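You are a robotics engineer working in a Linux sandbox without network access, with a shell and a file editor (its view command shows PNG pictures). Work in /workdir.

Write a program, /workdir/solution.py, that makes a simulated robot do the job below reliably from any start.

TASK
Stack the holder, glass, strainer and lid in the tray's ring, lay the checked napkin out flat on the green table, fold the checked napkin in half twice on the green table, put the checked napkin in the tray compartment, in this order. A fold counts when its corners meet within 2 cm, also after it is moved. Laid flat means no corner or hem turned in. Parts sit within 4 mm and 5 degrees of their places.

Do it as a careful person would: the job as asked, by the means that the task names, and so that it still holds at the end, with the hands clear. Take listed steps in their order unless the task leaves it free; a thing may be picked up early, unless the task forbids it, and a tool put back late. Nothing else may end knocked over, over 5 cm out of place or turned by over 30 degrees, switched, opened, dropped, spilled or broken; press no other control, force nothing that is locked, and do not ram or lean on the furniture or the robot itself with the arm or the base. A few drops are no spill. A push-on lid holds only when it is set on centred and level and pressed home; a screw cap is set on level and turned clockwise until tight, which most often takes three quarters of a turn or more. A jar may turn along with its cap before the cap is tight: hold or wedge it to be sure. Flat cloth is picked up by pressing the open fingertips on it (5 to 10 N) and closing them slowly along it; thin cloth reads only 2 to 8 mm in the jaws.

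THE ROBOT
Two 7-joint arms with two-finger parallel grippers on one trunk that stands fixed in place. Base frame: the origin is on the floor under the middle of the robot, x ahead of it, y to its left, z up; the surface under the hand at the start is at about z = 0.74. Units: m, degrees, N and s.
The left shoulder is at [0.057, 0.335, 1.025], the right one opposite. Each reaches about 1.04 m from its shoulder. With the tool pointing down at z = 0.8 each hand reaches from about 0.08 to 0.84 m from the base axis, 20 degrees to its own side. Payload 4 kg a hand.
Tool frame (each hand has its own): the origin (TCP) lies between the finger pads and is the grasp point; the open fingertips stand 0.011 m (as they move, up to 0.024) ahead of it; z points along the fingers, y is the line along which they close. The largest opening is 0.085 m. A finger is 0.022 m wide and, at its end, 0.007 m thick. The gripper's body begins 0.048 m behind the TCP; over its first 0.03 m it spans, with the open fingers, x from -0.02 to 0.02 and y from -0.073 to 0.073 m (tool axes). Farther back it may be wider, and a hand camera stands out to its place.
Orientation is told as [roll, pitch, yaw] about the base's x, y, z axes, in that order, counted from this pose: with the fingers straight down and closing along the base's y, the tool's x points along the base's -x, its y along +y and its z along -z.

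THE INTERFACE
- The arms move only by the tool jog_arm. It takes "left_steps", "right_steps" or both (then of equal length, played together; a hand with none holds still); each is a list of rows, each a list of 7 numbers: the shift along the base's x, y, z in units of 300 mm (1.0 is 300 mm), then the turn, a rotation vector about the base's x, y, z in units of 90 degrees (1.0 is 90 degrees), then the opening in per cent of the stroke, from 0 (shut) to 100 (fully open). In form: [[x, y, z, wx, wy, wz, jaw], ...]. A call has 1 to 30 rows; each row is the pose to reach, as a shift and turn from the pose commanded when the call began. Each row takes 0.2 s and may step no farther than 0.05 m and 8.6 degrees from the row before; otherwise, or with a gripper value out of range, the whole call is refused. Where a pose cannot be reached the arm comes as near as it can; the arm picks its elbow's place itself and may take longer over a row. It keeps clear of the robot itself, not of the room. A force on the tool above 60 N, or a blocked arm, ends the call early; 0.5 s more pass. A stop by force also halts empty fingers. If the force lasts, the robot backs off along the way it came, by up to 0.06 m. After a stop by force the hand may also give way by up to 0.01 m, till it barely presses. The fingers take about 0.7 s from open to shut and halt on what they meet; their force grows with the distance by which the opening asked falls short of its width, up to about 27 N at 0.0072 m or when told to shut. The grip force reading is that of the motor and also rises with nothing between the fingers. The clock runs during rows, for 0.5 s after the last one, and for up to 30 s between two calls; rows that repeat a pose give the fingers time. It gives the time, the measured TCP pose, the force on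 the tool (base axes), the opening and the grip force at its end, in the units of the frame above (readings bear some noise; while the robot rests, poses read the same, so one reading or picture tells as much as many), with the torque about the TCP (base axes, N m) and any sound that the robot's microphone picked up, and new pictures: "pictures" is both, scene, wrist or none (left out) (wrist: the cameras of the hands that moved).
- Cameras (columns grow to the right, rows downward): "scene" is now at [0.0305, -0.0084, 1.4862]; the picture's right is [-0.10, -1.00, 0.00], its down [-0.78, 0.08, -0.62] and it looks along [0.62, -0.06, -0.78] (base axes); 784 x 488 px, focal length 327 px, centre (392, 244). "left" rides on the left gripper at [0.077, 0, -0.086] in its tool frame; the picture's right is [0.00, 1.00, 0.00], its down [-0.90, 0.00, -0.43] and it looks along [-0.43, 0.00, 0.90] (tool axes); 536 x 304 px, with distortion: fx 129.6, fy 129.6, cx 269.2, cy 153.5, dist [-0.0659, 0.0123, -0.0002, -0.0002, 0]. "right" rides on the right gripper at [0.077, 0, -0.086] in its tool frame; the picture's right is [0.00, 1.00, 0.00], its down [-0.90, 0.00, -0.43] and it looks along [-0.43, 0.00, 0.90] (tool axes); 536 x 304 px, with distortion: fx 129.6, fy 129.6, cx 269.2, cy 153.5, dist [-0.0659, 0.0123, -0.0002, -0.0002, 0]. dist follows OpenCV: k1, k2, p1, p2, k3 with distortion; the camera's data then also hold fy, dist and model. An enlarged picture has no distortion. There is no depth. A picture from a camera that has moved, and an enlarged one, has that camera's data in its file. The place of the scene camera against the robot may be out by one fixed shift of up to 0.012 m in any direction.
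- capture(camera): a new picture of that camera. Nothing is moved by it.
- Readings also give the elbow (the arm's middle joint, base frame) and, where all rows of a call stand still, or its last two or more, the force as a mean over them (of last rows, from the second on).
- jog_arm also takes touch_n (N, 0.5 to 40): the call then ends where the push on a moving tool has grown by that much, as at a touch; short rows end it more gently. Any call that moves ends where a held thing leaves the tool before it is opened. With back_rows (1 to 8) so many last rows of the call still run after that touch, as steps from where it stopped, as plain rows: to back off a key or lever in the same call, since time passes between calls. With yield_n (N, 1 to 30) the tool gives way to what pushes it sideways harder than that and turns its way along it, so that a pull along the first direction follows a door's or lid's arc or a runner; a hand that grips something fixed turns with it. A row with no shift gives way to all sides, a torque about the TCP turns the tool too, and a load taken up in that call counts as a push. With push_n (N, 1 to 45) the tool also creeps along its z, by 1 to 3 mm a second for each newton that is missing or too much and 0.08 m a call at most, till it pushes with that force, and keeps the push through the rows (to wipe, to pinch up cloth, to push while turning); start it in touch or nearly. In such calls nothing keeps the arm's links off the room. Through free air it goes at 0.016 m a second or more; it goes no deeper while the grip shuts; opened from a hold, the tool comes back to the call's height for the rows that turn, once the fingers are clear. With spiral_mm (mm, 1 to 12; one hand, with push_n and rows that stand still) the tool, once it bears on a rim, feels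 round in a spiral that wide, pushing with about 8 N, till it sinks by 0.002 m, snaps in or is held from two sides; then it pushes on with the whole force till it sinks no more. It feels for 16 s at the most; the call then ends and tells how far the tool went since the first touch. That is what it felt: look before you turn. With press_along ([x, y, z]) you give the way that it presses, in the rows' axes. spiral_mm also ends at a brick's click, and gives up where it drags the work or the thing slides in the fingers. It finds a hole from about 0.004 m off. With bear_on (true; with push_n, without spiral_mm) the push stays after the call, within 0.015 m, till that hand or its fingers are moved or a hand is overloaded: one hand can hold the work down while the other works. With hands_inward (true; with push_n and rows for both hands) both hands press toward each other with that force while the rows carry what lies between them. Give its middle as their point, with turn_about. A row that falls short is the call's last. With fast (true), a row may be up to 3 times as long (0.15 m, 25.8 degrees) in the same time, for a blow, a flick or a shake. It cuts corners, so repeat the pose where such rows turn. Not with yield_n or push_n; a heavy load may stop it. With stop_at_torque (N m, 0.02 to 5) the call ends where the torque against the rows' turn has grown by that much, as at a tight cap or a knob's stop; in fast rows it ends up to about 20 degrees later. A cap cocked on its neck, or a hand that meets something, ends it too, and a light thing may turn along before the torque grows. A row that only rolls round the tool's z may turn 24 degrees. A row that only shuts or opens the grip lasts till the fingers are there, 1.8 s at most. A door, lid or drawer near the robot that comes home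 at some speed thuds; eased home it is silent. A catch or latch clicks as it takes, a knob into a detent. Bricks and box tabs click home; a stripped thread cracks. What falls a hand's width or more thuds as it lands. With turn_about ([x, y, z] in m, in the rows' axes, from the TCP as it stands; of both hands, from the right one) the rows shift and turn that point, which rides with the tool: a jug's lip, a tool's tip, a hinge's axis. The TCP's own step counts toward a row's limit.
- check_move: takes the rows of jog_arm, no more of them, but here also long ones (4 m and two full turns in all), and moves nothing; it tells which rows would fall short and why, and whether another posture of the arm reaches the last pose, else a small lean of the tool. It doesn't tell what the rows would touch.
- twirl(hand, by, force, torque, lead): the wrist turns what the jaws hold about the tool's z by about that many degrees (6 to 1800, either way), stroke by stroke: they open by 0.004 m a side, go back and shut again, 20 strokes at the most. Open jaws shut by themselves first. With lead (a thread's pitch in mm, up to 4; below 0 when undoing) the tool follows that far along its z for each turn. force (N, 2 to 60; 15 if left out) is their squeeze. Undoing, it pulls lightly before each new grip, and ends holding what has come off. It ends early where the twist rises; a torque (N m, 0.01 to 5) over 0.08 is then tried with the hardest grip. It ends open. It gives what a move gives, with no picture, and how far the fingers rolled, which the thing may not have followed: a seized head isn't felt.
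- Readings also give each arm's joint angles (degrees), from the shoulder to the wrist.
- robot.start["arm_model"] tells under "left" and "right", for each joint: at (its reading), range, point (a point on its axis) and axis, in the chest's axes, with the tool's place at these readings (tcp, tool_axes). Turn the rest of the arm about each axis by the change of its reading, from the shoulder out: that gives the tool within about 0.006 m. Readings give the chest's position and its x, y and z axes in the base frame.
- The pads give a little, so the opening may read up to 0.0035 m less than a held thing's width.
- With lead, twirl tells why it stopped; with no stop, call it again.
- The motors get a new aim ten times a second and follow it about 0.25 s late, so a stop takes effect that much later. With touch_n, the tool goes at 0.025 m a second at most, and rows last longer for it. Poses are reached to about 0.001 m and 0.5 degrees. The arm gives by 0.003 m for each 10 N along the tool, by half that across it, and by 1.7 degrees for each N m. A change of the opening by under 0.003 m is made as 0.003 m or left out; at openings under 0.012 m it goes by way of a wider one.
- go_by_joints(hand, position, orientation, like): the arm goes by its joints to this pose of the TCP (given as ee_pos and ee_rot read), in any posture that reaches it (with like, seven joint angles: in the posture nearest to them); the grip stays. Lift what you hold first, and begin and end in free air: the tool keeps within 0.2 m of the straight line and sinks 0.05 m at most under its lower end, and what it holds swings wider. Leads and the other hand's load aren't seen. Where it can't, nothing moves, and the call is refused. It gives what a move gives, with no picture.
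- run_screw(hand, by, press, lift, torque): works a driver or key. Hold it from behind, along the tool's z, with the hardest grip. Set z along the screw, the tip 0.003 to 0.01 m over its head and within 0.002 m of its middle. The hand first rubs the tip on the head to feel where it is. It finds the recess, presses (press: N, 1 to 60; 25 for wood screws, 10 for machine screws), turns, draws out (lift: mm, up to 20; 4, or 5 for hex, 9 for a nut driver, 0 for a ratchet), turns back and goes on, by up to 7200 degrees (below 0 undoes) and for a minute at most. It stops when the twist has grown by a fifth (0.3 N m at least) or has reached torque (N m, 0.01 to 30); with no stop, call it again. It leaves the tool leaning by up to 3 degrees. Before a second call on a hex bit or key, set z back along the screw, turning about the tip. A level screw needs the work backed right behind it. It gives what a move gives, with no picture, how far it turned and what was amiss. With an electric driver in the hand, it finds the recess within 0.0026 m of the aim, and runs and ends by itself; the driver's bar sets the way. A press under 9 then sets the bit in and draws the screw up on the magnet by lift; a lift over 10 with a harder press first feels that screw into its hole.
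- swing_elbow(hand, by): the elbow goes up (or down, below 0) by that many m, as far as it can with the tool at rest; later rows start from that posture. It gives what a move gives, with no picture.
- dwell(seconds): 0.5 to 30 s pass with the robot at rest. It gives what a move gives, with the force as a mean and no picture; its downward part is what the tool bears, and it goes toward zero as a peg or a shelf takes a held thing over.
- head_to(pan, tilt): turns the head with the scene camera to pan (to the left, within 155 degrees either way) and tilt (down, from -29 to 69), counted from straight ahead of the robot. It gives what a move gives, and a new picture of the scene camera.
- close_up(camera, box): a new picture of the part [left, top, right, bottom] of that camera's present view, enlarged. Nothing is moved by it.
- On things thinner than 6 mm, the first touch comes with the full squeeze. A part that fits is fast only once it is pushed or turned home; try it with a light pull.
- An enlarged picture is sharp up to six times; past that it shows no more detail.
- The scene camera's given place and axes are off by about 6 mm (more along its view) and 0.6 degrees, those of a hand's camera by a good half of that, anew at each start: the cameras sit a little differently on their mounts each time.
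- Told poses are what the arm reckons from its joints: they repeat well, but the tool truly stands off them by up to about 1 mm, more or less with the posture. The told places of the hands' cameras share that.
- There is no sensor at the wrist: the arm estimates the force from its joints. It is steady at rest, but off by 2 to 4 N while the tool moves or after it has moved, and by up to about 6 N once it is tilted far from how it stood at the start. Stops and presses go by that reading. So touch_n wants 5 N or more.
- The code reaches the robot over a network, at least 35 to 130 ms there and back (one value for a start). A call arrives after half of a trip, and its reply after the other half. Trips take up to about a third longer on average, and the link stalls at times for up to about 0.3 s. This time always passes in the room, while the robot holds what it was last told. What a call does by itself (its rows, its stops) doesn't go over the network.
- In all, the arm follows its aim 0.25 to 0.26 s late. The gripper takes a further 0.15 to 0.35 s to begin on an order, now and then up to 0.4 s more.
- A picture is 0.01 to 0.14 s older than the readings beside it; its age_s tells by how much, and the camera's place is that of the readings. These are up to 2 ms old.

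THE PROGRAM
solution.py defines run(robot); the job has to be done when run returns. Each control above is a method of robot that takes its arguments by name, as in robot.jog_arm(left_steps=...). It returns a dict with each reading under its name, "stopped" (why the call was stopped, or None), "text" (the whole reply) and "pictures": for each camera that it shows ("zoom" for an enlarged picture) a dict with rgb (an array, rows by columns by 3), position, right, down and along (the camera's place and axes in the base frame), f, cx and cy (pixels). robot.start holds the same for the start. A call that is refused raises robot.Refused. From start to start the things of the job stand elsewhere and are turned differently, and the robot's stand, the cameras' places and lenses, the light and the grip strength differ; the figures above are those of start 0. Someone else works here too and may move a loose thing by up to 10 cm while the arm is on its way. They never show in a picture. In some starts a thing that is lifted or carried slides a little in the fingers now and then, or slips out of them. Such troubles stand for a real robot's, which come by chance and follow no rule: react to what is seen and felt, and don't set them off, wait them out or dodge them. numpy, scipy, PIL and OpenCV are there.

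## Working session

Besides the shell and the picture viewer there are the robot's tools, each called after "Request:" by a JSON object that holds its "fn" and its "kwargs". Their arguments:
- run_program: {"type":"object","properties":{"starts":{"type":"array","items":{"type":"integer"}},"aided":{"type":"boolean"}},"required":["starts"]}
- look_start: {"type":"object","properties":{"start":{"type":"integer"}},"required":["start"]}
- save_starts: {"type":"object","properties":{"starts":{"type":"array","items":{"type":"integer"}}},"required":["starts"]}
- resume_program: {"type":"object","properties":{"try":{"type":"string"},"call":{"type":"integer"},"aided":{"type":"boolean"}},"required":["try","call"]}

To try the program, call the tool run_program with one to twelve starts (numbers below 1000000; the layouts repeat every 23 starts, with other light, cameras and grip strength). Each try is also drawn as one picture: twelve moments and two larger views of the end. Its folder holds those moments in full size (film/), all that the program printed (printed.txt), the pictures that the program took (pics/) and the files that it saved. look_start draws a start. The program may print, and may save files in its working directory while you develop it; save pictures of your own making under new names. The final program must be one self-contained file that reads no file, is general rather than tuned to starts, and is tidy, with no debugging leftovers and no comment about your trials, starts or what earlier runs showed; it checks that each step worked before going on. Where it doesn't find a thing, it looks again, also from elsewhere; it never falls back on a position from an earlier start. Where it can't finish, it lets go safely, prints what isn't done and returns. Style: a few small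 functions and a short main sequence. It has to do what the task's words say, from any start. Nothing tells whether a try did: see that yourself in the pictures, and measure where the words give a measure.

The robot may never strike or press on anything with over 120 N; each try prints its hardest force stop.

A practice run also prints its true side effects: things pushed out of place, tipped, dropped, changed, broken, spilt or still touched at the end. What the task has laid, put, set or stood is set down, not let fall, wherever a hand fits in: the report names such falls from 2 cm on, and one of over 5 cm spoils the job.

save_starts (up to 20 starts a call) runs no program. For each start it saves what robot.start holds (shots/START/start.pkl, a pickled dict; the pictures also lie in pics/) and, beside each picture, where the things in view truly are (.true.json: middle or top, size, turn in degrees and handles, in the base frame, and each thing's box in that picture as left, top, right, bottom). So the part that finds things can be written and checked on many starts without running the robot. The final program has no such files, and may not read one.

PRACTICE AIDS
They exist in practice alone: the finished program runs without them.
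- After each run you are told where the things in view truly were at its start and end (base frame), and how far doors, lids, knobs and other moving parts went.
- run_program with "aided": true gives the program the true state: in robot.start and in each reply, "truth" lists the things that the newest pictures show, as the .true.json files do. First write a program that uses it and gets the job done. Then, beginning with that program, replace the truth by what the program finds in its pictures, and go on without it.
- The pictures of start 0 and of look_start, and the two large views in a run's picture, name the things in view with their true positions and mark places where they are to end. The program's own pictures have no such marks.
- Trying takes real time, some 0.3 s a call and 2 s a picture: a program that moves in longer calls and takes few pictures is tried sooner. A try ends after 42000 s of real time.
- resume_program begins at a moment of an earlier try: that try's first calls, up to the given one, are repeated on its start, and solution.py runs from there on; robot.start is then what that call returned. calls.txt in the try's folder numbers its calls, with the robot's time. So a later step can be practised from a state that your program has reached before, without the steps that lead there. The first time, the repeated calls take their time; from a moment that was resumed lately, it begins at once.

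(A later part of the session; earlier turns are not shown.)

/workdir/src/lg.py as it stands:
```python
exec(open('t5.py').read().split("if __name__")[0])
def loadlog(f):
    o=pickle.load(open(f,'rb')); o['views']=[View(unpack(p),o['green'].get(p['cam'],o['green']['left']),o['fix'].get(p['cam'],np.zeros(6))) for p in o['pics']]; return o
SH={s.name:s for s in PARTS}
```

```bash
cd /workdir/src; cat stack.py x2.py; ./mk.sh core.py see.py parts.py stack.py napkin.py fold.py dbg.py x3.py
```

```text
# ---------------------------------------------------------------- stacking

FLOOR = TABLE + 0.006
CRUISE = 0.90


def hand_points(position, axes, width):
    """Points on the outside of the gripper and its camera."""
    tip, half = fingertips(width), width / 2
    slices = [(0.011, half + 0.007, tip), (0.011, half + 0.012, tip - 0.018), (0.012, half + 0.024, tip - 0.036),
              (0.02, half + 0.031, -0.048), (0.02, 0.073, -0.078), (0.04, 0.06, -0.11), (0.045, 0.045, -0.16)]
    points = [(i * x, j * y, z) for x, y, z in slices for i in (-1, 0, 1) for j in (-1, 1)]
    points += [(i * 0.011, j * half, tip) for i in (-1, 1) for j in (-1, 1)]
    points += [(i * 0.02, j, -0.048) for i in (-1, 0, 1) for j in (-0.02, 0, 0.02)]
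    points += [(i * x, j, z) for i in (-1, 1) for x, z in ((0.06, -0.07), (0.095, -0.085)) for j in (-0.022, 0.022)]
    return position + np.array(points) @ axes.T


def clearance(position, axes, width, things):
    points = hand_points(position, axes, width)
    return min([thing.gap(points) for thing in things] + [points[:, 2].min() - TABLE + 0.005])


def opening(shape):
    return min(STROKE, shape.width + 0.024)


def grip_at(part, axes):
    """Where the TCP has to be to hold the part."""
    return part.foot + part.axis * part.shape.grip - axes[:, 2] * (fingertips(part.shape.width) - part.shape.depth)


def carried(part, foot, spin):
    """The turn that stands the part upright and then spins it, and the part standing on foot after that."""
    rotation = turn(UP, spin) @ align(part.axis, UP)
    return rotation, Sighting(part.shape, foot, UP, handle=None if part.handle is None else rotation @ part.handle)


def plan_placing(part, axes, seat, things, tray):
    """The least awkward spin with which the hand can stand the part on seat, and its cost."""
    best = np.inf, None
    for spin in np.arange(0, 360, 10) + bearing("left", seat) - 180 - yaw_of(align(part.axis, UP) @ axes):
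        rotation, placed = carried(part, seat, spin)
        position, there = grip_at(placed, rotation @ axes), rotation @ axes
        cost = 0.3 * abs(twist("left", position, there))
        if placed.handle is not None:
            cost += 200 * max(0, abs(placed.handle @ towards(tray[2])) - 0.8)
        if cost < best[0] and reachable("left", position + 0.06 * UP, there):
            cost += 6000 * max(0, 0.008 - clearance(position, there, part.shape.width + 0.012, things))
            best = min(best, (cost, spin), key=lambda option: option[0])
    return best


def plan_grip(part, seat, others, stack, tray, now):
    """Tool axes with which the part can be both taken and placed."""
    options = []
    for pitch in (15, 20, 25, 30, 40, 50, 55, -15, -30, -45, -55):
        for yaw in np.arange(0, 360, 10) + yaw_of(align(part.axis, UP) @ now):
            axes = align(UP, part.axis) @ tool(yaw, pitch)
            position, lean = grip_at(part, axes), angle(axes[:, 2], -UP)
            if lean < 50 and reachable("left", position, axes) and reachable("left", above(position, axes), axes):
                change = np.degrees(Rotation.from_matrix(axes @ now.T).magnitude())
                cost = abs(pitch) + 0.5 * max(0, lean - 20) + 0.05 * abs(twist("left", position, axes)) + 0.15 * change
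                options.append((cost, position, axes))
    best = np.inf, None
    for cost, position, axes in sorted(options, key=lambda option: option[0]):
        if cost > best[0]:
            break
        path = [position - back * axes[:, 2] for back in (0, 0.025, 0.05)]
        room = min(clearance(p, axes, opening(part.shape), others) for p in path)
        room = min([room] + [part.handle_gap(hand_points(p, axes, part.shape.width)) + 0.004 for p in path])
        cost += 6000 * max(0, 0.014 - room) + (np.inf if room < 0.002 else 0)
        if cost < best[0]:
            best = min(best, (cost + plan_placing(part, axes, seat, stack, tray)[0], axes), key=lambda option: option[0])
    if best[1] is None:
        raise Trouble(f"there is no way to take hold of the {part.shape.name}")
    return best[1]


def above(position, axes):
    """The point at cruising height from which the fingers come in along their own line."""
    return position - axes[:, 2] * max(0.05, (CRUISE - position[2]) / -axes[2, 2])


class Stacker:
    """Builds the stack with the left hand."""

    def __init__(self, arms, eyes, tray, ring):
        self.arms, self.eyes, self.tray = arms, eyes, tray
        self.stack = [ring]
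        self.loose = {}

    def seat(self, shape):
        return level(self.stack[-1].top) + UP * (FLOOR + shape.seat)

    def rise(self):
        position, axes = self.arms.pose("left")
        height = max(CRUISE, self.stack[-1].top[2] + 0.05)
        if position[2] < height - 0.003:
            self.arms.move("left", position + axes[:, 2] * (height - position[2]) / axes[2, 2])

    def approach(self, shape):
        """Brings the open fingers right over the part, looking until it is where it was thought to be."""
        part = self.find(shape)
        for _ in range(8):
            others = [p for s, p in self.loose.items() if s is not shape] + self.stack
            here, now = self.arms.pose("left")
            axes = plan_grip(part, self.seat(shape), others, self.stack, self.tray, now)
            position = grip_at(part, axes)
            ready = position - axes[:, 2] * (shape.height - shape.grip + shape.depth + 0.022)
            change = np.degrees(Rotation.from_matrix(axes @ now.T).magnitude())
            if norm(here - ready) < 0.008 and change < 6:
                return part, ready, position, axes
            if norm(np.cross(here - ready, axes[:, 2])) > 0.03 or change > 25:
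                self.rise()
                ready = above(position, axes)
            self.arms.travel({"left": (ready, axes)}, jaw=100 * opening(shape) / STROKE)
            part = sight_again(part, self.eyes.both(part.middle))
            note('approach', part, self)
            if part.score < 0.25:
                self.rise()
                part = self.find(shape)
            self.loose[shape] = part
        raise Trouble(f"the {shape.name} does not stay where it is seen")

    def holds(self, shape):
        return abs(self.arms.width("left") - shape.width + 0.001) < 0.006

    def pick(self, shape):
        """Takes the part; gives it as it was seen, or None after a miss."""
        part, ready, position, axes = self.approach(shape)
        self.arms.move("left", ready, axes)
        if not self.arms.move("left", position, axes, touch_n=8):
            self.arms.move("left", jaw=0)
            show(self.arms,'left','gripped')
            if self.holds(shape):
                return part
            self.arms.move("left", jaw=100 * opening(shape) / STROKE)
        show(self.arms,'left','missed')
        self.rise()
        return None

    def carry(self, part):
        """Takes the held part to just over the stack, upright and in line with it; gives it as seen there."""
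        shape, (position, axes) = part.shape, self.arms.pose("left")
        seat = self.seat(shape)
        over = level(seat) + UP * (self.stack[-1].top[2] + 0.018)
        tops = [p.top[2] + 0.02 for s, p in self.loose.items() if s is not shape and near_line(p.middle, part.foot, over)]
        height = max([over[2], part.foot[2] + 0.035, *tops])
        spin = plan_placing(part, axes, seat, self.stack, self.tray)[1]
        if spin is None:
            raise Trouble(f"the hand cannot bring the {shape.name} to the stack")
        rotation, placed = carried(part, over, spin)
        goal = position - part.foot
        lift = height - part.foot[2] - shape.lowest(part.axis)
        self.arms.move("left", position + UP * lift)
        goal = over + rotation @ goal
        self.arms.travel({"left": (goal + UP * (height - over[2]), rotation @ axes)})
        self.arms.move("left", goal, rotation @ axes)
        for _ in range(3):
            if not self.holds(shape):
                return None
            position, axes = self.arms.pose("left")
            shift = np.array([0.005 * axes[:, 0], 0.001 * axes[:, 1], 0.007 * axes[:, 2]])
            swivel = np.array([0.02 * axes[:, 0], 0.25 * axes[:, 1]])
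            part = sight(shape, self.eyes.both(placed.middle), *poses_near(shape, over, UP, shift, swivel))
            note('in hand', part, self, over)
            if part.score < 0.2:
                return None
            rotation = align(part.axis, UP) if angle(part.axis, UP) > 1.5 else np.eye(3)
            pivot = part.foot + part.axis * shape.height * 0.75
            self.arms.move("left", over + UP * shape.height * 0.75 + rotation @ (position - pivot), rotation @ axes)
            if norm(part.foot - over) < 0.003 and angle(part.axis, UP) < 3:
                return placed
        return placed

    def set_down(self, part):
        """Lowers the part onto its seat and lets go."""
        shape, (position, axes) = part.shape, self.arms.pose("left")
        home = position + UP * (FLOOR + shape.seat - part.foot[2])
        self.arms.move("left", position - 0.01 * UP)
        self.arms.move("left", home - 0.008 * UP, step=0.003, touch_n=6)
        show(self.arms,'left','touched'); print('   short of home',self.arms.pose('left')[0]-home)
        self.arms.move("left", jaw=100 * min(STROKE, shape.width + 0.016) / STROKE)
        position, axes = self.arms.pose("left")
        self.arms.move("left", position - axes[:, 2] * (shape.height - shape.grip + shape.depth + 0.03))

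    def add(self, shape):
        for _ in range(3):
            part = self.pick(shape)
            part = part and self.carry(part)
            if part is None:
                continue
            self.set_down(part)
            seat = self.seat(shape)
            part = sight_again(Sighting(shape, seat, UP), self.eyes.both(seat + UP * shape.height / 2), 0.003, 0.08)
            note('placed', part, self, seat)
            self.stack.append(part); self.loose.pop(shape, None)
            return
        raise Trouble(f"the {shape.name} is not on the stack")


def near_line(point, a, b, distance=0.11):
    point, a, b = level(point), level(a), level(b)
    t = np.clip((point - a) @ (b - a) / ((b - a) @ (b - a) + 1e-9), 0, 1)
    return norm(a + t * (b - a) - point) < distance


def survey(arms, eyes):
    """Measures the tray from several sides, which also tells how the cameras sit. Gives the tray and its ring."""
    tray = spot_tray(eyes.look("scene"))
    middle = on_tray(tray, np.zeros(3))
    scene, pictures = [eyes.look("scene", middle, 0.22)], []
    side = np.sign(arms.state["left_joint angles"][6])
    parked = {"right": (np.array([0.33, -0.52, 0.98]), tool(-170))}
    for yaw in (-180 - 90 * side, -180 + 90 * side):
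        arms.travel({"left": (middle + 0.03 * towards(yaw) + 0.21 * UP, tool(yaw)), **parked})
        pictures.append(eyes.picture("left", middle, 0.2))
    eyes.green["left"] = table_green(pictures[0])
    fit = fit_tray({"scene": scene, "left": [View(p, eyes.green["left"]) for p in pictures]}, calibrate=True)
    tray, eyes.fix = fit
    ring = on_tray(tray, np.array([0.11, 0, 0.006]))
    axes = tool(bearing("left", ring) - 180, 15)
    arms.travel({"left": (ring - 0.09 * axes[:, 2], axes)})
    views = eyes.both(ring)
    seen = sight(RING, views[1:], *poses_near(RING, ring, UP, 0.002 * np.eye(3)[:2], np.zeros((1, 3)), 500), np.eye(3)[:2], np.zeros((1, 3)))
    print('tray',tray,eyes.fix,'ring',ring,seen.foot,seen.score)
    eyes.picture('left')
    return tray, seen
def find(self,shape):
    v=self.eyes.look('scene',on_tray(self.tray,np.array([0,0.2,0.03])),0.28)
    for sh in PARTS:
        if sh in [p.shape for p in self.stack]: continue
        c=np.array(TRUTH[NAMES[sh.name]]['centre'])
        self.loose[sh]=sight(sh,[v],*resting_poses(sh,v,v.project(c),0.03,(0,10,20,30,88) if sh is GLASS else (0,10,20,30)))
        note('found',self.loose[sh],self)
    return self.loose[shape]
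Stacker.find=find
def run(robot):
    t0=time.time(); robot=spy(robot); arms=Arms(robot); eyes=Eyes(robot,arms)
    try:
        tray,ring=survey(arms,eyes)
        st=Stacker(arms,eyes,tray,ring)
        for sh in PARTS: st.add(sh)
        st.rise()
    except Trouble as e: print('TROUBLE',e)
    finally: dump(); print('real',time.time()-t0)
```

Request:
{"fn": "run_program", "kwargs": {"starts": [46,47], "aided": true}}

```text
start 46: the program ran to its end; ended at 133 s after 86 calls; force stops 0; side effects: none; picture: runs/030_start46/film.png
truly, at the start (base frame, m): glass holder middle [0.759, 0.194, 0.779], turned 115.0 degrees; tea glass middle [0.621, 0.229, 0.795], turned 45.0 degrees; tea strainer middle [0.531, 0.211, 0.783], turned -92.0 degrees; strainer lid middle [0.412, 0.24, 0.763], turned -164.0 degrees; checked napkin middle [0.632, -0.328, 0.751], its own corners [[0.587, -0.175, 0.741], [0.435, -0.311, 0.741], [0.694, -0.449, 0.741], [0.83, -0.337, 0.741]], 57% lying open; green table top [0.715, -0.09, 0.74], turned -90.0 degrees; tray compartment top [0.528, -0.005, 0.746], turned -90.0 degrees; narrow board middle [0.586, 0.209, 0.746], turned -92.0 degrees; tea tray middle [0.58, -0.005, 0.75], turned -90.0 degrees
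truly, at the end (base frame, m): glass holder middle [0.759, 0.194, 0.779], turned 115.0 degrees; tea glass middle [0.621, 0.229, 0.795], turned 45.0 degrees; tea strainer middle [0.531, 0.211, 0.783], turned -92.0 degrees; strainer lid middle [0.412, 0.24, 0.763], turned -164.0 degrees; checked napkin middle [0.522, -0.003, 0.749], its own corners [[0.59, -0.084, 0.747], [0.596, -0.08, 0.752], [0.6, -0.073, 0.75], [0.597, -0.083, 0.747]], 26% lying open; green table top [0.715, -0.09, 0.74], turned -90.0 degrees; tray compartment top [0.527, -0.005, 0.746], turned -90.0 degrees; tea tray middle [0.58, -0.005, 0.75], turned -90.0 degrees; narrow board middle [0.586, 0.209, 0.746], turned -92.0 degrees
52], [0, 0], [3, -1], [3, 143]] checks [5.24, 10.81, 5.21, 10.35] sharp [7.9, 9.2, 9.8, 6.5]
ends (array([ 0.5571, -0.1665,  0.741 ]), array([ 0.5527, -0.3259,  0.741 ])) [ 0.9996 -0.0275  0.    ]
pinched t=96.3 left p=[0.5584, -0.1707, 0.7666] r=[-0.2, 13.9, 88.6] F=[-0.1, -0.1, 9.0] w=0.0032 g=5.5 
pinched t=96.3 right p=[0.5558, -0.3177, 0.7674] r=[0.1, -12.1, 88.6] F=[-1.3, -0.6, 9.0] w=0.0043 g=19.1 
96.3 pinched true [[0.412, -0.316, 0.741], [0.698, -0.319, 0.742], [0.697, -0.316, 0.741], [0.412, -0.318, 0.741]] sides [286.   3. 285.   2.] diag [285. 286.] top 0.767 open 0.46
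   along [[-142.0, 144.0, 142.0, -142.0], [-144.0, 142.0, 141.0, -144.0]] aim [np.float64(1.5), np.float64(2.8)]
   SHORT [ 0.5592 -0.1692  0.9388]
swung t=98.4 left p=[0.5577, -0.1682, 0.9327] r=[0.3, 13.8, 88.7] F=[0.5, -1.1, 4.0] w=0.0032 g=5.7 
   SHORT [ 0.5551 -0.3191  0.939 ]
swung t=98.4 right p=[0.5523, -0.3184, 0.9334] r=[0.6, -12.2, 88.0] F=[-1.5, -0.1, -0.2] w=0.004 g=17.9 
98.4 hang true [[0.54, -0.316, 0.766], [0.549, -0.318, 0.77], [0.552, -0.308, 0.764], [0.54, -0.318, 0.763]] sides [10. 12. 16.  4.] diag [15. 11.] top 0.927 open 0.05
108.8 fold2 true [[0.601, -0.318, 0.741], [0.61, -0.32, 0.748], [0.611, -0.312, 0.744], [0.608, -0.321, 0.741]] sides [12.  9. 10.  8.] diag [12.  7.] top 0.774 open 0.26
      seen sides [162. 153. 149. 145.] area 0.247 err [[-139, 152], [-140, -11], [6, -2], [-4, 138]] checks [5.75, 5.2, 5.46, 4.51] sharp [9.0, 9.5, 10.0, 5.7]
pinched t=118.5 left p=[0.483, -0.1842, 0.768] r=[0.0, 15.9, 89.5] F=[-0.9, -0.4, 13.0] w=0.0065 g=8.4 
pinched t=118.5 right p=[0.4838, -0.3117, 0.7681] r=[0.3, -9.9, 89.7] F=[-6.1, 0.7, 13.2] w=0.0072 g=17.5 
118.5 pinched true [[0.605, -0.322, 0.741], [0.62, -0.312, 0.745], [0.616, -0.315, 0.743], [0.613, -0.324, 0.741]] sides [18.  5. 10.  8.] diag [13. 14.] top 0.769 open 0.23
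   SHORT [ 0.5633 -0.1841  0.9635]
swung t=121.5 left p=[0.5634, -0.1824, 0.9572] r=[-0.3, 16.8, 89.9] F=[1.3, 0.3, 3.4] w=0.0043 g=3.5 
   SHORT [ 0.5631 -0.312   0.9641]
swung t=121.5 right p=[0.562, -0.3129, 0.9572] r=[-0.1, -10.3, 89.8] F=[0.1, -0.6, 0.0] w=0.0036 g=30.0 
121.5 hang true [[0.555, -0.322, 0.788], [0.565, -0.319, 0.792], [0.566, -0.31, 0.787], [0.556, -0.323, 0.785]] sides [11. 10. 17.  3.] diag [16. 12.] top 0.947 open 0.07
132.9 end true [[0.59, -0.084, 0.747], [0.596, -0.08, 0.752], [0.6, -0.073, 0.75], [0.597, -0.083, 0.747]] sides [ 9.  8. 11.  7.] diag [15.  6.] top 0.766 open 0.26
real 1287.4671804904938

start 47: the program ran to its end; ended at 132 s after 86 calls; force stops 0; side effects: none; picture: runs/030_start47/film.png
truly, at the start (base frame, m): glass holder middle [0.712, 0.372, 0.774], turned 6.0 degrees; tea glass middle [0.578, 0.415, 0.795], turned -13.0 degrees; tea strainer middle [0.47, 0.384, 0.783], turned -90.0 degrees; strainer lid middle [0.389, 0.403, 0.766], turned 74.0 degrees; checked napkin middle [0.562, -0.107, 0.751], its own corners [[0.485, 0.031, 0.741], [0.366, -0.135, 0.741], [0.649, -0.214, 0.741], [0.757, -0.072, 0.741]], 57% lying open; green table top [0.665, 0.11, 0.74], turned -90.0 degrees; tray compartment top [0.478, 0.195, 0.746], turned -90.0 degrees; narrow board middle [0.525, 0.384, 0.746], turned -90.0 degrees; tea tray middle [0.53, 0.195, 0.75], turned -90.0 degrees
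truly, at the end (base frame, m): glass holder middle [0.712, 0.372, 0.774], turned 6.0 degrees; tea glass middle [0.578, 0.415, 0.795], turned -13.0 degrees; tea strainer middle [0.47, 0.384, 0.783], turned -90.0 degrees; strainer lid middle [0.389, 0.403, 0.766], turned 74.0 degrees; checked napkin middle [0.473, 0.215, 0.754], its own corners [[0.544, 0.129, 0.751], [0.523, 0.104, 0.749], [0.553, 0.235, 0.768], [0.541, 0.221, 0.747]], 29% lying open; green table top [0.665, 0.11, 0.74], turned -90.0 degrees; tray compartment top [0.478, 0.195, 0.746], turned -90.0 degrees; tea tray middle [0.53, 0.195, 0.75], turned -90.0 degrees; narrow board middle [0.525, 0.384, 0.746], turned -90.0 degrees
 [[0.521, 0.034, 0.77], [0.499, -0.281, 0.766], [0.499, -0.281, 0.775], [0.519, 0.029, 0.764]] sides [316.   9. 311.   8.] diag [316. 311.] top 0.919 open 0.1
84.1 fold1 true [[0.347, -0.112, 0.741], [0.664, -0.117, 0.745], [0.669, -0.101, 0.742], [0.35, -0.117, 0.741]] sides [317.  17. 319.   6.] diag [322. 314.] top 0.76 open 0.49
      seen sides [156. 317. 145. 327.] area 0.486 err [[9, 151], [-2, 0], [1, -3], [13, 125]] checks [5.42, 10.68, 5.12, 11.27] sharp [8.6, 8.0, 11.2, 12.0]
ends (array([0.5108, 0.0345, 0.741 ]), array([ 0.5035, -0.1201,  0.741 ])) [ 0.9989 -0.0473  0.    ]
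pinched t=93.2 left p=[0.5107, 0.0302, 0.7671] r=[-0.2, 13.8, 87.2] F=[-1.0, 0.6, 8.7] w=0.0036 g=12.5 
pinched t=93.2 right p=[0.5055, -0.111, 0.7677] r=[0.0, -11.9, 86.9] F=[-1.2, 2.0, 7.7] w=0.002 g=11.2 
93.2 pinched true [[0.366, -0.116, 0.741], [0.646, -0.121, 0.743], [0.664, -0.092, 0.741], [0.368, -0.117, 0.741]] sides [280.  34. 297.   2.] diag [299. 278.] top 0.764 open 0.45
   along [[-138.0, 142.0, 159.0, -136.0], [-139.0, 141.0, 157.0, -137.0]] aim [np.float64(0.1), np.float64(1.6)]
95.4 hang true [[0.502, -0.122, 0.771], [0.519, -0.119, 0.772], [0.521, -0.045, 0.741], [0.473, -0.051, 0.741]] sides [17. 80. 48. 82.] diag [85. 88.] top 0.928 open 0.08
105.0 fold2 true [[0.601, -0.128, 0.741], [0.612, -0.113, 0.744], [0.64, -0.017, 0.752], [0.61, -0.036, 0.741]] sides [ 19. 100.  37.  92.] diag [118.  77.] top 0.775 open 0.29
      seen sides [158. 149. 158. 171.] area 0.284 err [[-150, 73], [-138, 8], [0, -2], [-8, 59]] checks [5.38, 5.04, 5.53, 5.35] sharp [9.0, 9.5, 7.0, 7.3]
pinched t=114.2 left p=[0.4819, 0.023, 0.7678] r=[0.3, 16.1, 91.1] F=[-2.5, -0.8, 8.3] w=0.0039 g=14.4 
pinched t=114.2 right p=[0.4839, -0.1033, 0.769] r=[0.3, -10.1, 90.8] F=[-4.6, 1.5, 11.5] w=0.0073 g=18.1 
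114.2 pinched true [[0.6, -0.126, 0.741], [0.591, -0.114, 0.747], [0.64, -0.008, 0.753], [0.611, -0.026, 0.741]] sides [ 16. 117.  36. 101.] diag [125.  90.] top 0.773 open 0.26
   SHORT [ 0.5637 -0.102   0.9641]
swung t=117.4 right p=[0.5634, -0.1035, 0.9572] r=[-0.1, -9.6, 90.7] F=[-0.2, 2.2, -0.4] w=0.0017 g=37.3 
117.4 hang true [[0.555, -0.097, 0.783], [0.58, -0.117, 0.814], [0.561, -0.013, 0.762], [0.531, -0.017, 0.766]] sides [ 45. 118.  31.  85.] diag [ 87. 121.] top 0.952 open 0.1
131.7 end true [[0.544, 0.129, 0.751], [0.523, 0.104, 0.749], [0.553, 0.235, 0.768], [0.541, 0.221, 0.747]] sides [ 33. 136.  28.  92.] diag [108. 118.] top 0.774 open 0.29
real 1209.168039560318
```

```bash
cd /workdir/src; for s in 46 47; do echo == $s; head -c 3600 ../runs/030_start$s/printed.txt | cut -c1-260; done; cat n7.py; cat n8.py
```

```text
== 46
tray [ 0.5801 -0.005   0.0045] {'scene': array([-0.0028, -0.0008,  0.0009,  0.0015,  0.0001,  0.0023]), 'left': array([ 0.0031, -0.0022, -0.0066,  0.0024, -0.    , -0.0012])} ring [ 0.6901 -0.005   0.746 ] [ 0.6895 -0.0045  0.746 ] 0.6641233
   NEAR stack left 0.009 t=16.9
22.9 start true [[0.587, -0.175, 0.741], [0.435, -0.311, 0.741], [0.694, -0.449, 0.741], [0.83, -0.337, 0.741]] sides [204. 293. 176. 292.] diag [294. 396.] top 0.779 open 0.57
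      seen sides [201. 311. 181. 290.] area 0.560 err [[-1, -3], [1, 0], [11, -19], [-1, 1]] checks [6.84, 10.82, 5.89, 10.33] sharp [8.6, 10.6, 7.1, 8.8]
dragged t=32.6 left p=[0.422, -0.1861, 0.7668] r=[-5.3, 19.6, 63.5] F=[2.9, -1.6, 11.3] w=0.0 g=24.0 
dragged t=32.6 right p=[0.4215, -0.4525, 0.767] r=[-0.2, -12.0, 64.9] F=[2.0, 4.0, 13.8] w=0.0 g=17.4 
36.9 out true [[0.403, -0.16, 0.741], [0.394, -0.478, 0.748], [0.697, -0.445, 0.741], [0.716, -0.167, 0.741]] sides [318. 305. 279. 313.] diag [409. 448.] top 0.757 open 0.95
      seen sides [319. 315. 294. 314.] area 0.958 err [[0, -1], [1, -2], [13, -17], [0, -2]] checks [10.71, 10.55, 10.04, 10.6] sharp [8.8, 9.1, 7.2, 10.3]
dragged t=44.9 left p=[0.6491, -0.2367, 0.7663] r=[-9.6, 25.0, 85.5] F=[1.5, 2.1, 6.4] w=0.0 g=24.1 
dragged t=44.9 right p=[0.6444, -0.392, 0.7673] r=[-0.5, -11.8, 89.0] F=[1.0, -1.6, 6.3] w=0.0 g=17.7 
50.2 in true [[0.403, -0.16, 0.741], [0.393, -0.478, 0.747], [0.699, -0.459, 0.741], [0.708, -0.175, 0.741]] sides [318. 307. 284. 305.] diag [421. 437.] top 0.76 open 0.92
      seen sides [320. 306. 283. 306.] area 0.931 err [[0, -1], [2, -3], [2, 0], [0, -1]] checks [10.75, 10.62, 9.41, 10.64] sharp [8.8, 9.4, 7.7, 10.1]
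   NEAR stack left 0.037 t=53.4
   NEAR stack left 0.030 t=57.7
dragged t=58.8 left p=[0.7059, -0.1849, 0.767] r=[-16.9, 18.0, 85.0] F=[-0.9, -1.3, 9.4] w=0.0 g=24.2 
dragged t=58.8 right p=[0.7075, -0.4495, 0.767] r=[0.0, -5.9, 88.3] F=[-3.4, 3.1, 6.8] w=0.0 g=18.1 
   NEAR stack left 0.029 t=58.8
63.5 out true [[0.412, -0.167, 0.741], [0.405, -0.479, 0.747], [0.721, -0.48, 0.741], [0.723, -0.162, 0.741]] sides [312. 316. 318. 311.] diag [440. 449.] top 0.747 open 0.98
      seen sides [314. 316. 319. 312.] area 0.987 err [[-1, 0], [1, -2], [1, -2], [1, -1]] checks [10.67, 10.65, 10.76, 10.61] sharp [8.9, 8.9, 10.0, 9.7]
halfway [0.0002 0.     0.    ] [-0.0028  0.      0.    ] -0.18272234951037247 -0.21317458867812974
pinched t=73.1 left p=[0.5694, -0.1836, 0.7666] r=[0.0, 12.0, 88.9] F=[1.1, 0.0, 9.6] w=0.0023 g=6.0 
pinched t=73.1 right p=[0.5636, -0.4754, 0.7672] r=[-0.3, -12.2, 89.1] F=[-2.1, 0.9, 12.0] w=0.0023 g=12.2 
73.1 pinched true [[0.43, -0.164, 0.741], [0.422, -0.483, 0.747], [0.706, -0.486, 0.741], [0.707, -0.166, 0.741]] sides [319. 284. 320. 277.] diag [424. 426.] top 0.756 open 0.9
   along [[-140.0, -141.0, 143.0, 137.0], [-140.0, -142.0, 142.0, 137.0]] aim [np.float64(2.0), np.float64(2.1)]
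   SHORT [ 0.5686 -0.1812  0.9387]
swung t=75.3 left p=[0.5669, -0.1799, 0.9334] r=[-1.9, 14.0, 88.5] F=[-0.8, 0.7, 2.7] w=0.0023 g=5.4 
   SHORT [ 0.5636 -0.4768  0.939 ]
swung t=75.3 right p=[0.5622, -0.4757, 0.9324] r=[0.1, -12.2, 89.0] F=[-0.9, -0.1, -0.6] w=0.002 g=10.8 
75.3 hang true [[0.575, -0.166, 0.768], [0.552, -0.48, 0.764], [0.554, -0.479, 0.764], [0.576, -0.167, 0.767]] sides [315.   2. 313.   2.] diag [314. 314.] top 0.922 open 0.08
   NEAR stack right 0.037 t=80.2
87.8 fold1 true [[0.393, -0.317, 0.742], [0.713, -0.319, 0.745], [0.712, -0.317, 0.741], [0.393, -0.318, 0.741]] sides [320.   5. 319.   1.] diag [319. 320.] top 0.756 open 0.51
      seen sides [152. 323. 147. 3
== 47
tray [ 0.5295  0.1945 -0.3365] {'scene': array([ 0.0052, -0.0089, -0.0012, -0.0034,  0.0003, -0.0087]), 'left': array([ 0.0013,  0.0053, -0.0007, -0.0076, -0.0027,  0.0011])} ring [0.6395 0.1939 0.746 ] [0.6393 0.1945 0.746 ] 0.64218813
   NEAR stack left 0.009 t=17.6
22.8 start true [[0.485, 0.031, 0.741], [0.366, -0.135, 0.741], [0.649, -0.214, 0.741], [0.757, -0.072, 0.741]] sides [204. 294. 178. 291.] diag [295. 396.] top 0.779 open 0.57
      seen sides [201. 307. 184. 291.] area 0.559 err [[-4, -3], [-1, -1], [8, -17], [-3, -2]] checks [6.87, 10.7, 5.92, 10.4] sharp [8.0, 10.5, 8.8, 9.7]
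dragged t=31.5 left p=[0.3656, 0.0139, 0.7671] r=[-0.5, 17.9, 65.0] F=[2.1, -0.5, 6.8] w=0.0 g=29.1 
dragged t=31.5 right p=[0.3678, -0.2535, 0.767] r=[-0.3, -12.3, 64.7] F=[2.0, 4.7, 5.4] w=0.0 g=30.7 
35.2 out true [[0.352, 0.04, 0.741], [0.348, -0.278, 0.748], [0.648, -0.211, 0.741], [0.664, 0.038, 0.741]] sides [318. 307. 250. 312.] diag [388. 447.] top 0.761 open 0.92
      seen sides [319. 319. 262. 311.] area 0.920 err [[-3, -1], [-2, -2], [12, -15], [-3, -1]] checks [10.77, 10.67, 8.85, 10.56] sharp [9.0, 9.6, 7.5, 10.9]
dragged t=43.1 left p=[0.5925, -0.0342, 0.7671] r=[0.0, 18.0, 90.1] F=[1.2, 1.4, 5.2] w=0.0 g=29.6 
dragged t=43.1 right p=[0.594, -0.1628, 0.7674] r=[-0.4, -12.0, 89.9] F=[1.3, -1.0, 6.5] w=0.0 g=30.1 
48.1 in true [[0.352, 0.04, 0.741], [0.348, -0.278, 0.748], [0.655, -0.221, 0.741], [0.652, 0.029, 0.741]] sides [318. 312. 250. 300.] diag [400. 432.] top 0.771 open 0.88
      seen sides [320. 313. 249. 301.] area 0.878 err [[-3, -1], [-2, -3], [-2, -2], [-2, -3]] checks [10.77, 10.82, 8.49, 10.56] sharp [9.0, 9.9, 9.8, 10.8]
   NEAR stack left 0.036 t=50.5
   NEAR stack left 0.040 t=51.8
   NEAR stack left 0.039 t=52.9
   NEAR stack left 0.030 t=54.1
dragged t=55.5 left p=[0.6546, 0.0134, 0.7666] r=[-0.2, 18.4, 90.8] F=[-3.8, -0.9, 6.5] w=0.0 g=29.4 
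dragged t=55.5 right p=[0.6554, -0.2536, 0.7673] r=[-0.3, -12.2, 91.3] F=[-1.6, 5.2, 8.5] w=0.0 g=30.5 
   NEAR stack left 0.030 t=55.5
60.5 out true [[0.363, 0.032, 0.741], [0.354, -0.279, 0.747], [0.67, -0.279, 0.741], [0.674, 0.037, 0.741]] sides [311. 316. 316. 311.] diag [437. 450.] top 0.747 open 0.98
      seen sides [313. 316. 316. 310.] area 0.980 err [[-1, -1], [-1, -3], [-1, -3], [-2, -2]] checks [10.71, 10.67, 10.73, 10.56] sharp [8.7, 10.0, 9.6, 10.1]
halfway [0.0012 0.     0.    ] [-0.0031 -0.      0.    ] -0.17511999569783127 -0.19556506584541947
pinched t=68.7 left p=[0.5203, 0.0166, 0.767] r=[0.3, 12.0, 88.0] F=[1.0, -0.4, 10.1] w=0.002 g=30.4 
pinched t=68.7 right p=[0.5086, -0.2746, 0.7671] r=[0.7, -11.9, 88.0] F=[-1.0, 1.6, 9.6] w=0.0017 g=37.5 
68.7 pinched true [[0.385, 0.04, 0.741], [0.37, -0.28, 0.747], [0.644, -0.289, 0.741], [0.658, 0.029, 0.741]] sides [320. 274. 318. 273.] diag [419. 422.] top 0.754 open 0.87
   along [[-136.0, -140.0, 134.0, 137.0], [-133.0, -138.0, 136.0, 140.0]] aim [np.float64(2.8), np.float64(0.4)]
   SHORT [0.519  0.0181 0.939 ]
swung t=71.0 left p=[0.5168, 0.0191, 0.9326] r=[0.4, 11.8, 88.0] F=[-1.0, -1.7, -1.0] w=0.002 g=37.9 
71.0 hang true [[0.521, 0.034, 0.77], [0.499, -0.281, 0.766], [0.499, -0.281, 0.775], [0.519, 0.029, 0.764]] sides [316.   9. 311.   8.] diag [316. 311.] top 0.919 open 0.1
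84.1 fold1 true [[0.347, -0.112, 0.741], [0.664, -0.117, 0.745], [0.669, -0.101, 0.742], [0.35, -0.117, 0.741]] sides [317.  17. 319.   6.] diag [322. 314.] top 0.76 open 0.49
      seen sides [156. 317. 145. 327.] area 0.486 err [[9, 151], [-2, 0], [1, -3], [13, 125]] checks [5.42, 10.68, 5.12, 11.27] sharp [8.6, 8.0, 11.2, 12.
exec(open('lg.py').read()); exec(open('napkin.py').read())
ims=[]
for f in sys.argv[1:]:
  o=loadlog(glob.glob(f'../runs/{f}*/log.pkl')[0])
  for n in o['notes']:
    if n['name']!='napkin': continue
    v=o['views'][n['n']-1]; im=(v.image*[100,120,100]).clip(0,255).astype(np.uint8).copy()
    for i,q in enumerate(n['truth']['own_corners']): u=v.project(np.array(q)).astype(int); cv2.circle(im,tuple(map(int,u)),3,(0,0,255),-1); cv2.putText(im,str(i),tuple(map(int,u+6)),0,.5,(0,0,255))
    if n['corners'] is not None:
        for q in n['corners']: cv2.circle(im,tuple(map(int,v.project(q))),5,(255,255,0),1)
    cv2.putText(im,f+' '+n['tag'],(5,22),0,.8,(255,255,255),2); ims.append(im)
ims=ims[-12:]
mont(ims,2 if len(ims)<=4 else 3,'/tmp/a.png',(784,488) if len(ims)<=4 else (600,374))
exec(open('lg.py').read()); exec(open('napkin.py').read())
ims=[]
for a in sys.argv[1:]:
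  f,tag=a.split(':'); o=loadlog(glob.glob(f'../runs/{f}*/log.pkl')[0])
  n=[n for n in o['notes'] if n['tag']==tag][-1]
  v=o['views'][n['n']-1]; c=np.array(n['truth']['own_corners']); m=np.array(n['truth']['centre'])[:2]; h=max(0.11,np.abs(c[:,:2]-m).max()+0.03); cell=h/400
  g=plan_grid(cell,0.741,m-h,m+h)[::-1,::-1]
  im=(np.nan_to_num(v.sample(v.project(g)))*[100,120,100]).clip(0,255).astype(np.uint8).copy()
  for i,q in enumerate(c):
        u=((m+h-q[:2])/cell)[::-1].astype(int); cv2.circle(im,tuple(map(int,u)),2,(0,0,255),-1); cv2.putText(im,str(i),tuple(map(int,u+8)),0,.5,(0,0,255))
  cv2.putText(im,a,(5,22),0,.8,(255,255,255),2); ims.append(im)
mont(ims,2 if len(ims)<=4 else 3,'/tmp/a.png',(800,800) if len(ims)<=2 else (600,600))
```

```bash
cd /workdir/src; python3 n7.py 030_start47; cp /tmp/a.png /tmp/b.png; python3 n8.py 030_start46:out 030_start46:fold1 030_start46:fold2 030_start47:out 030_start47:fold1 030_start47:fold2
```

```text
(no output)
```

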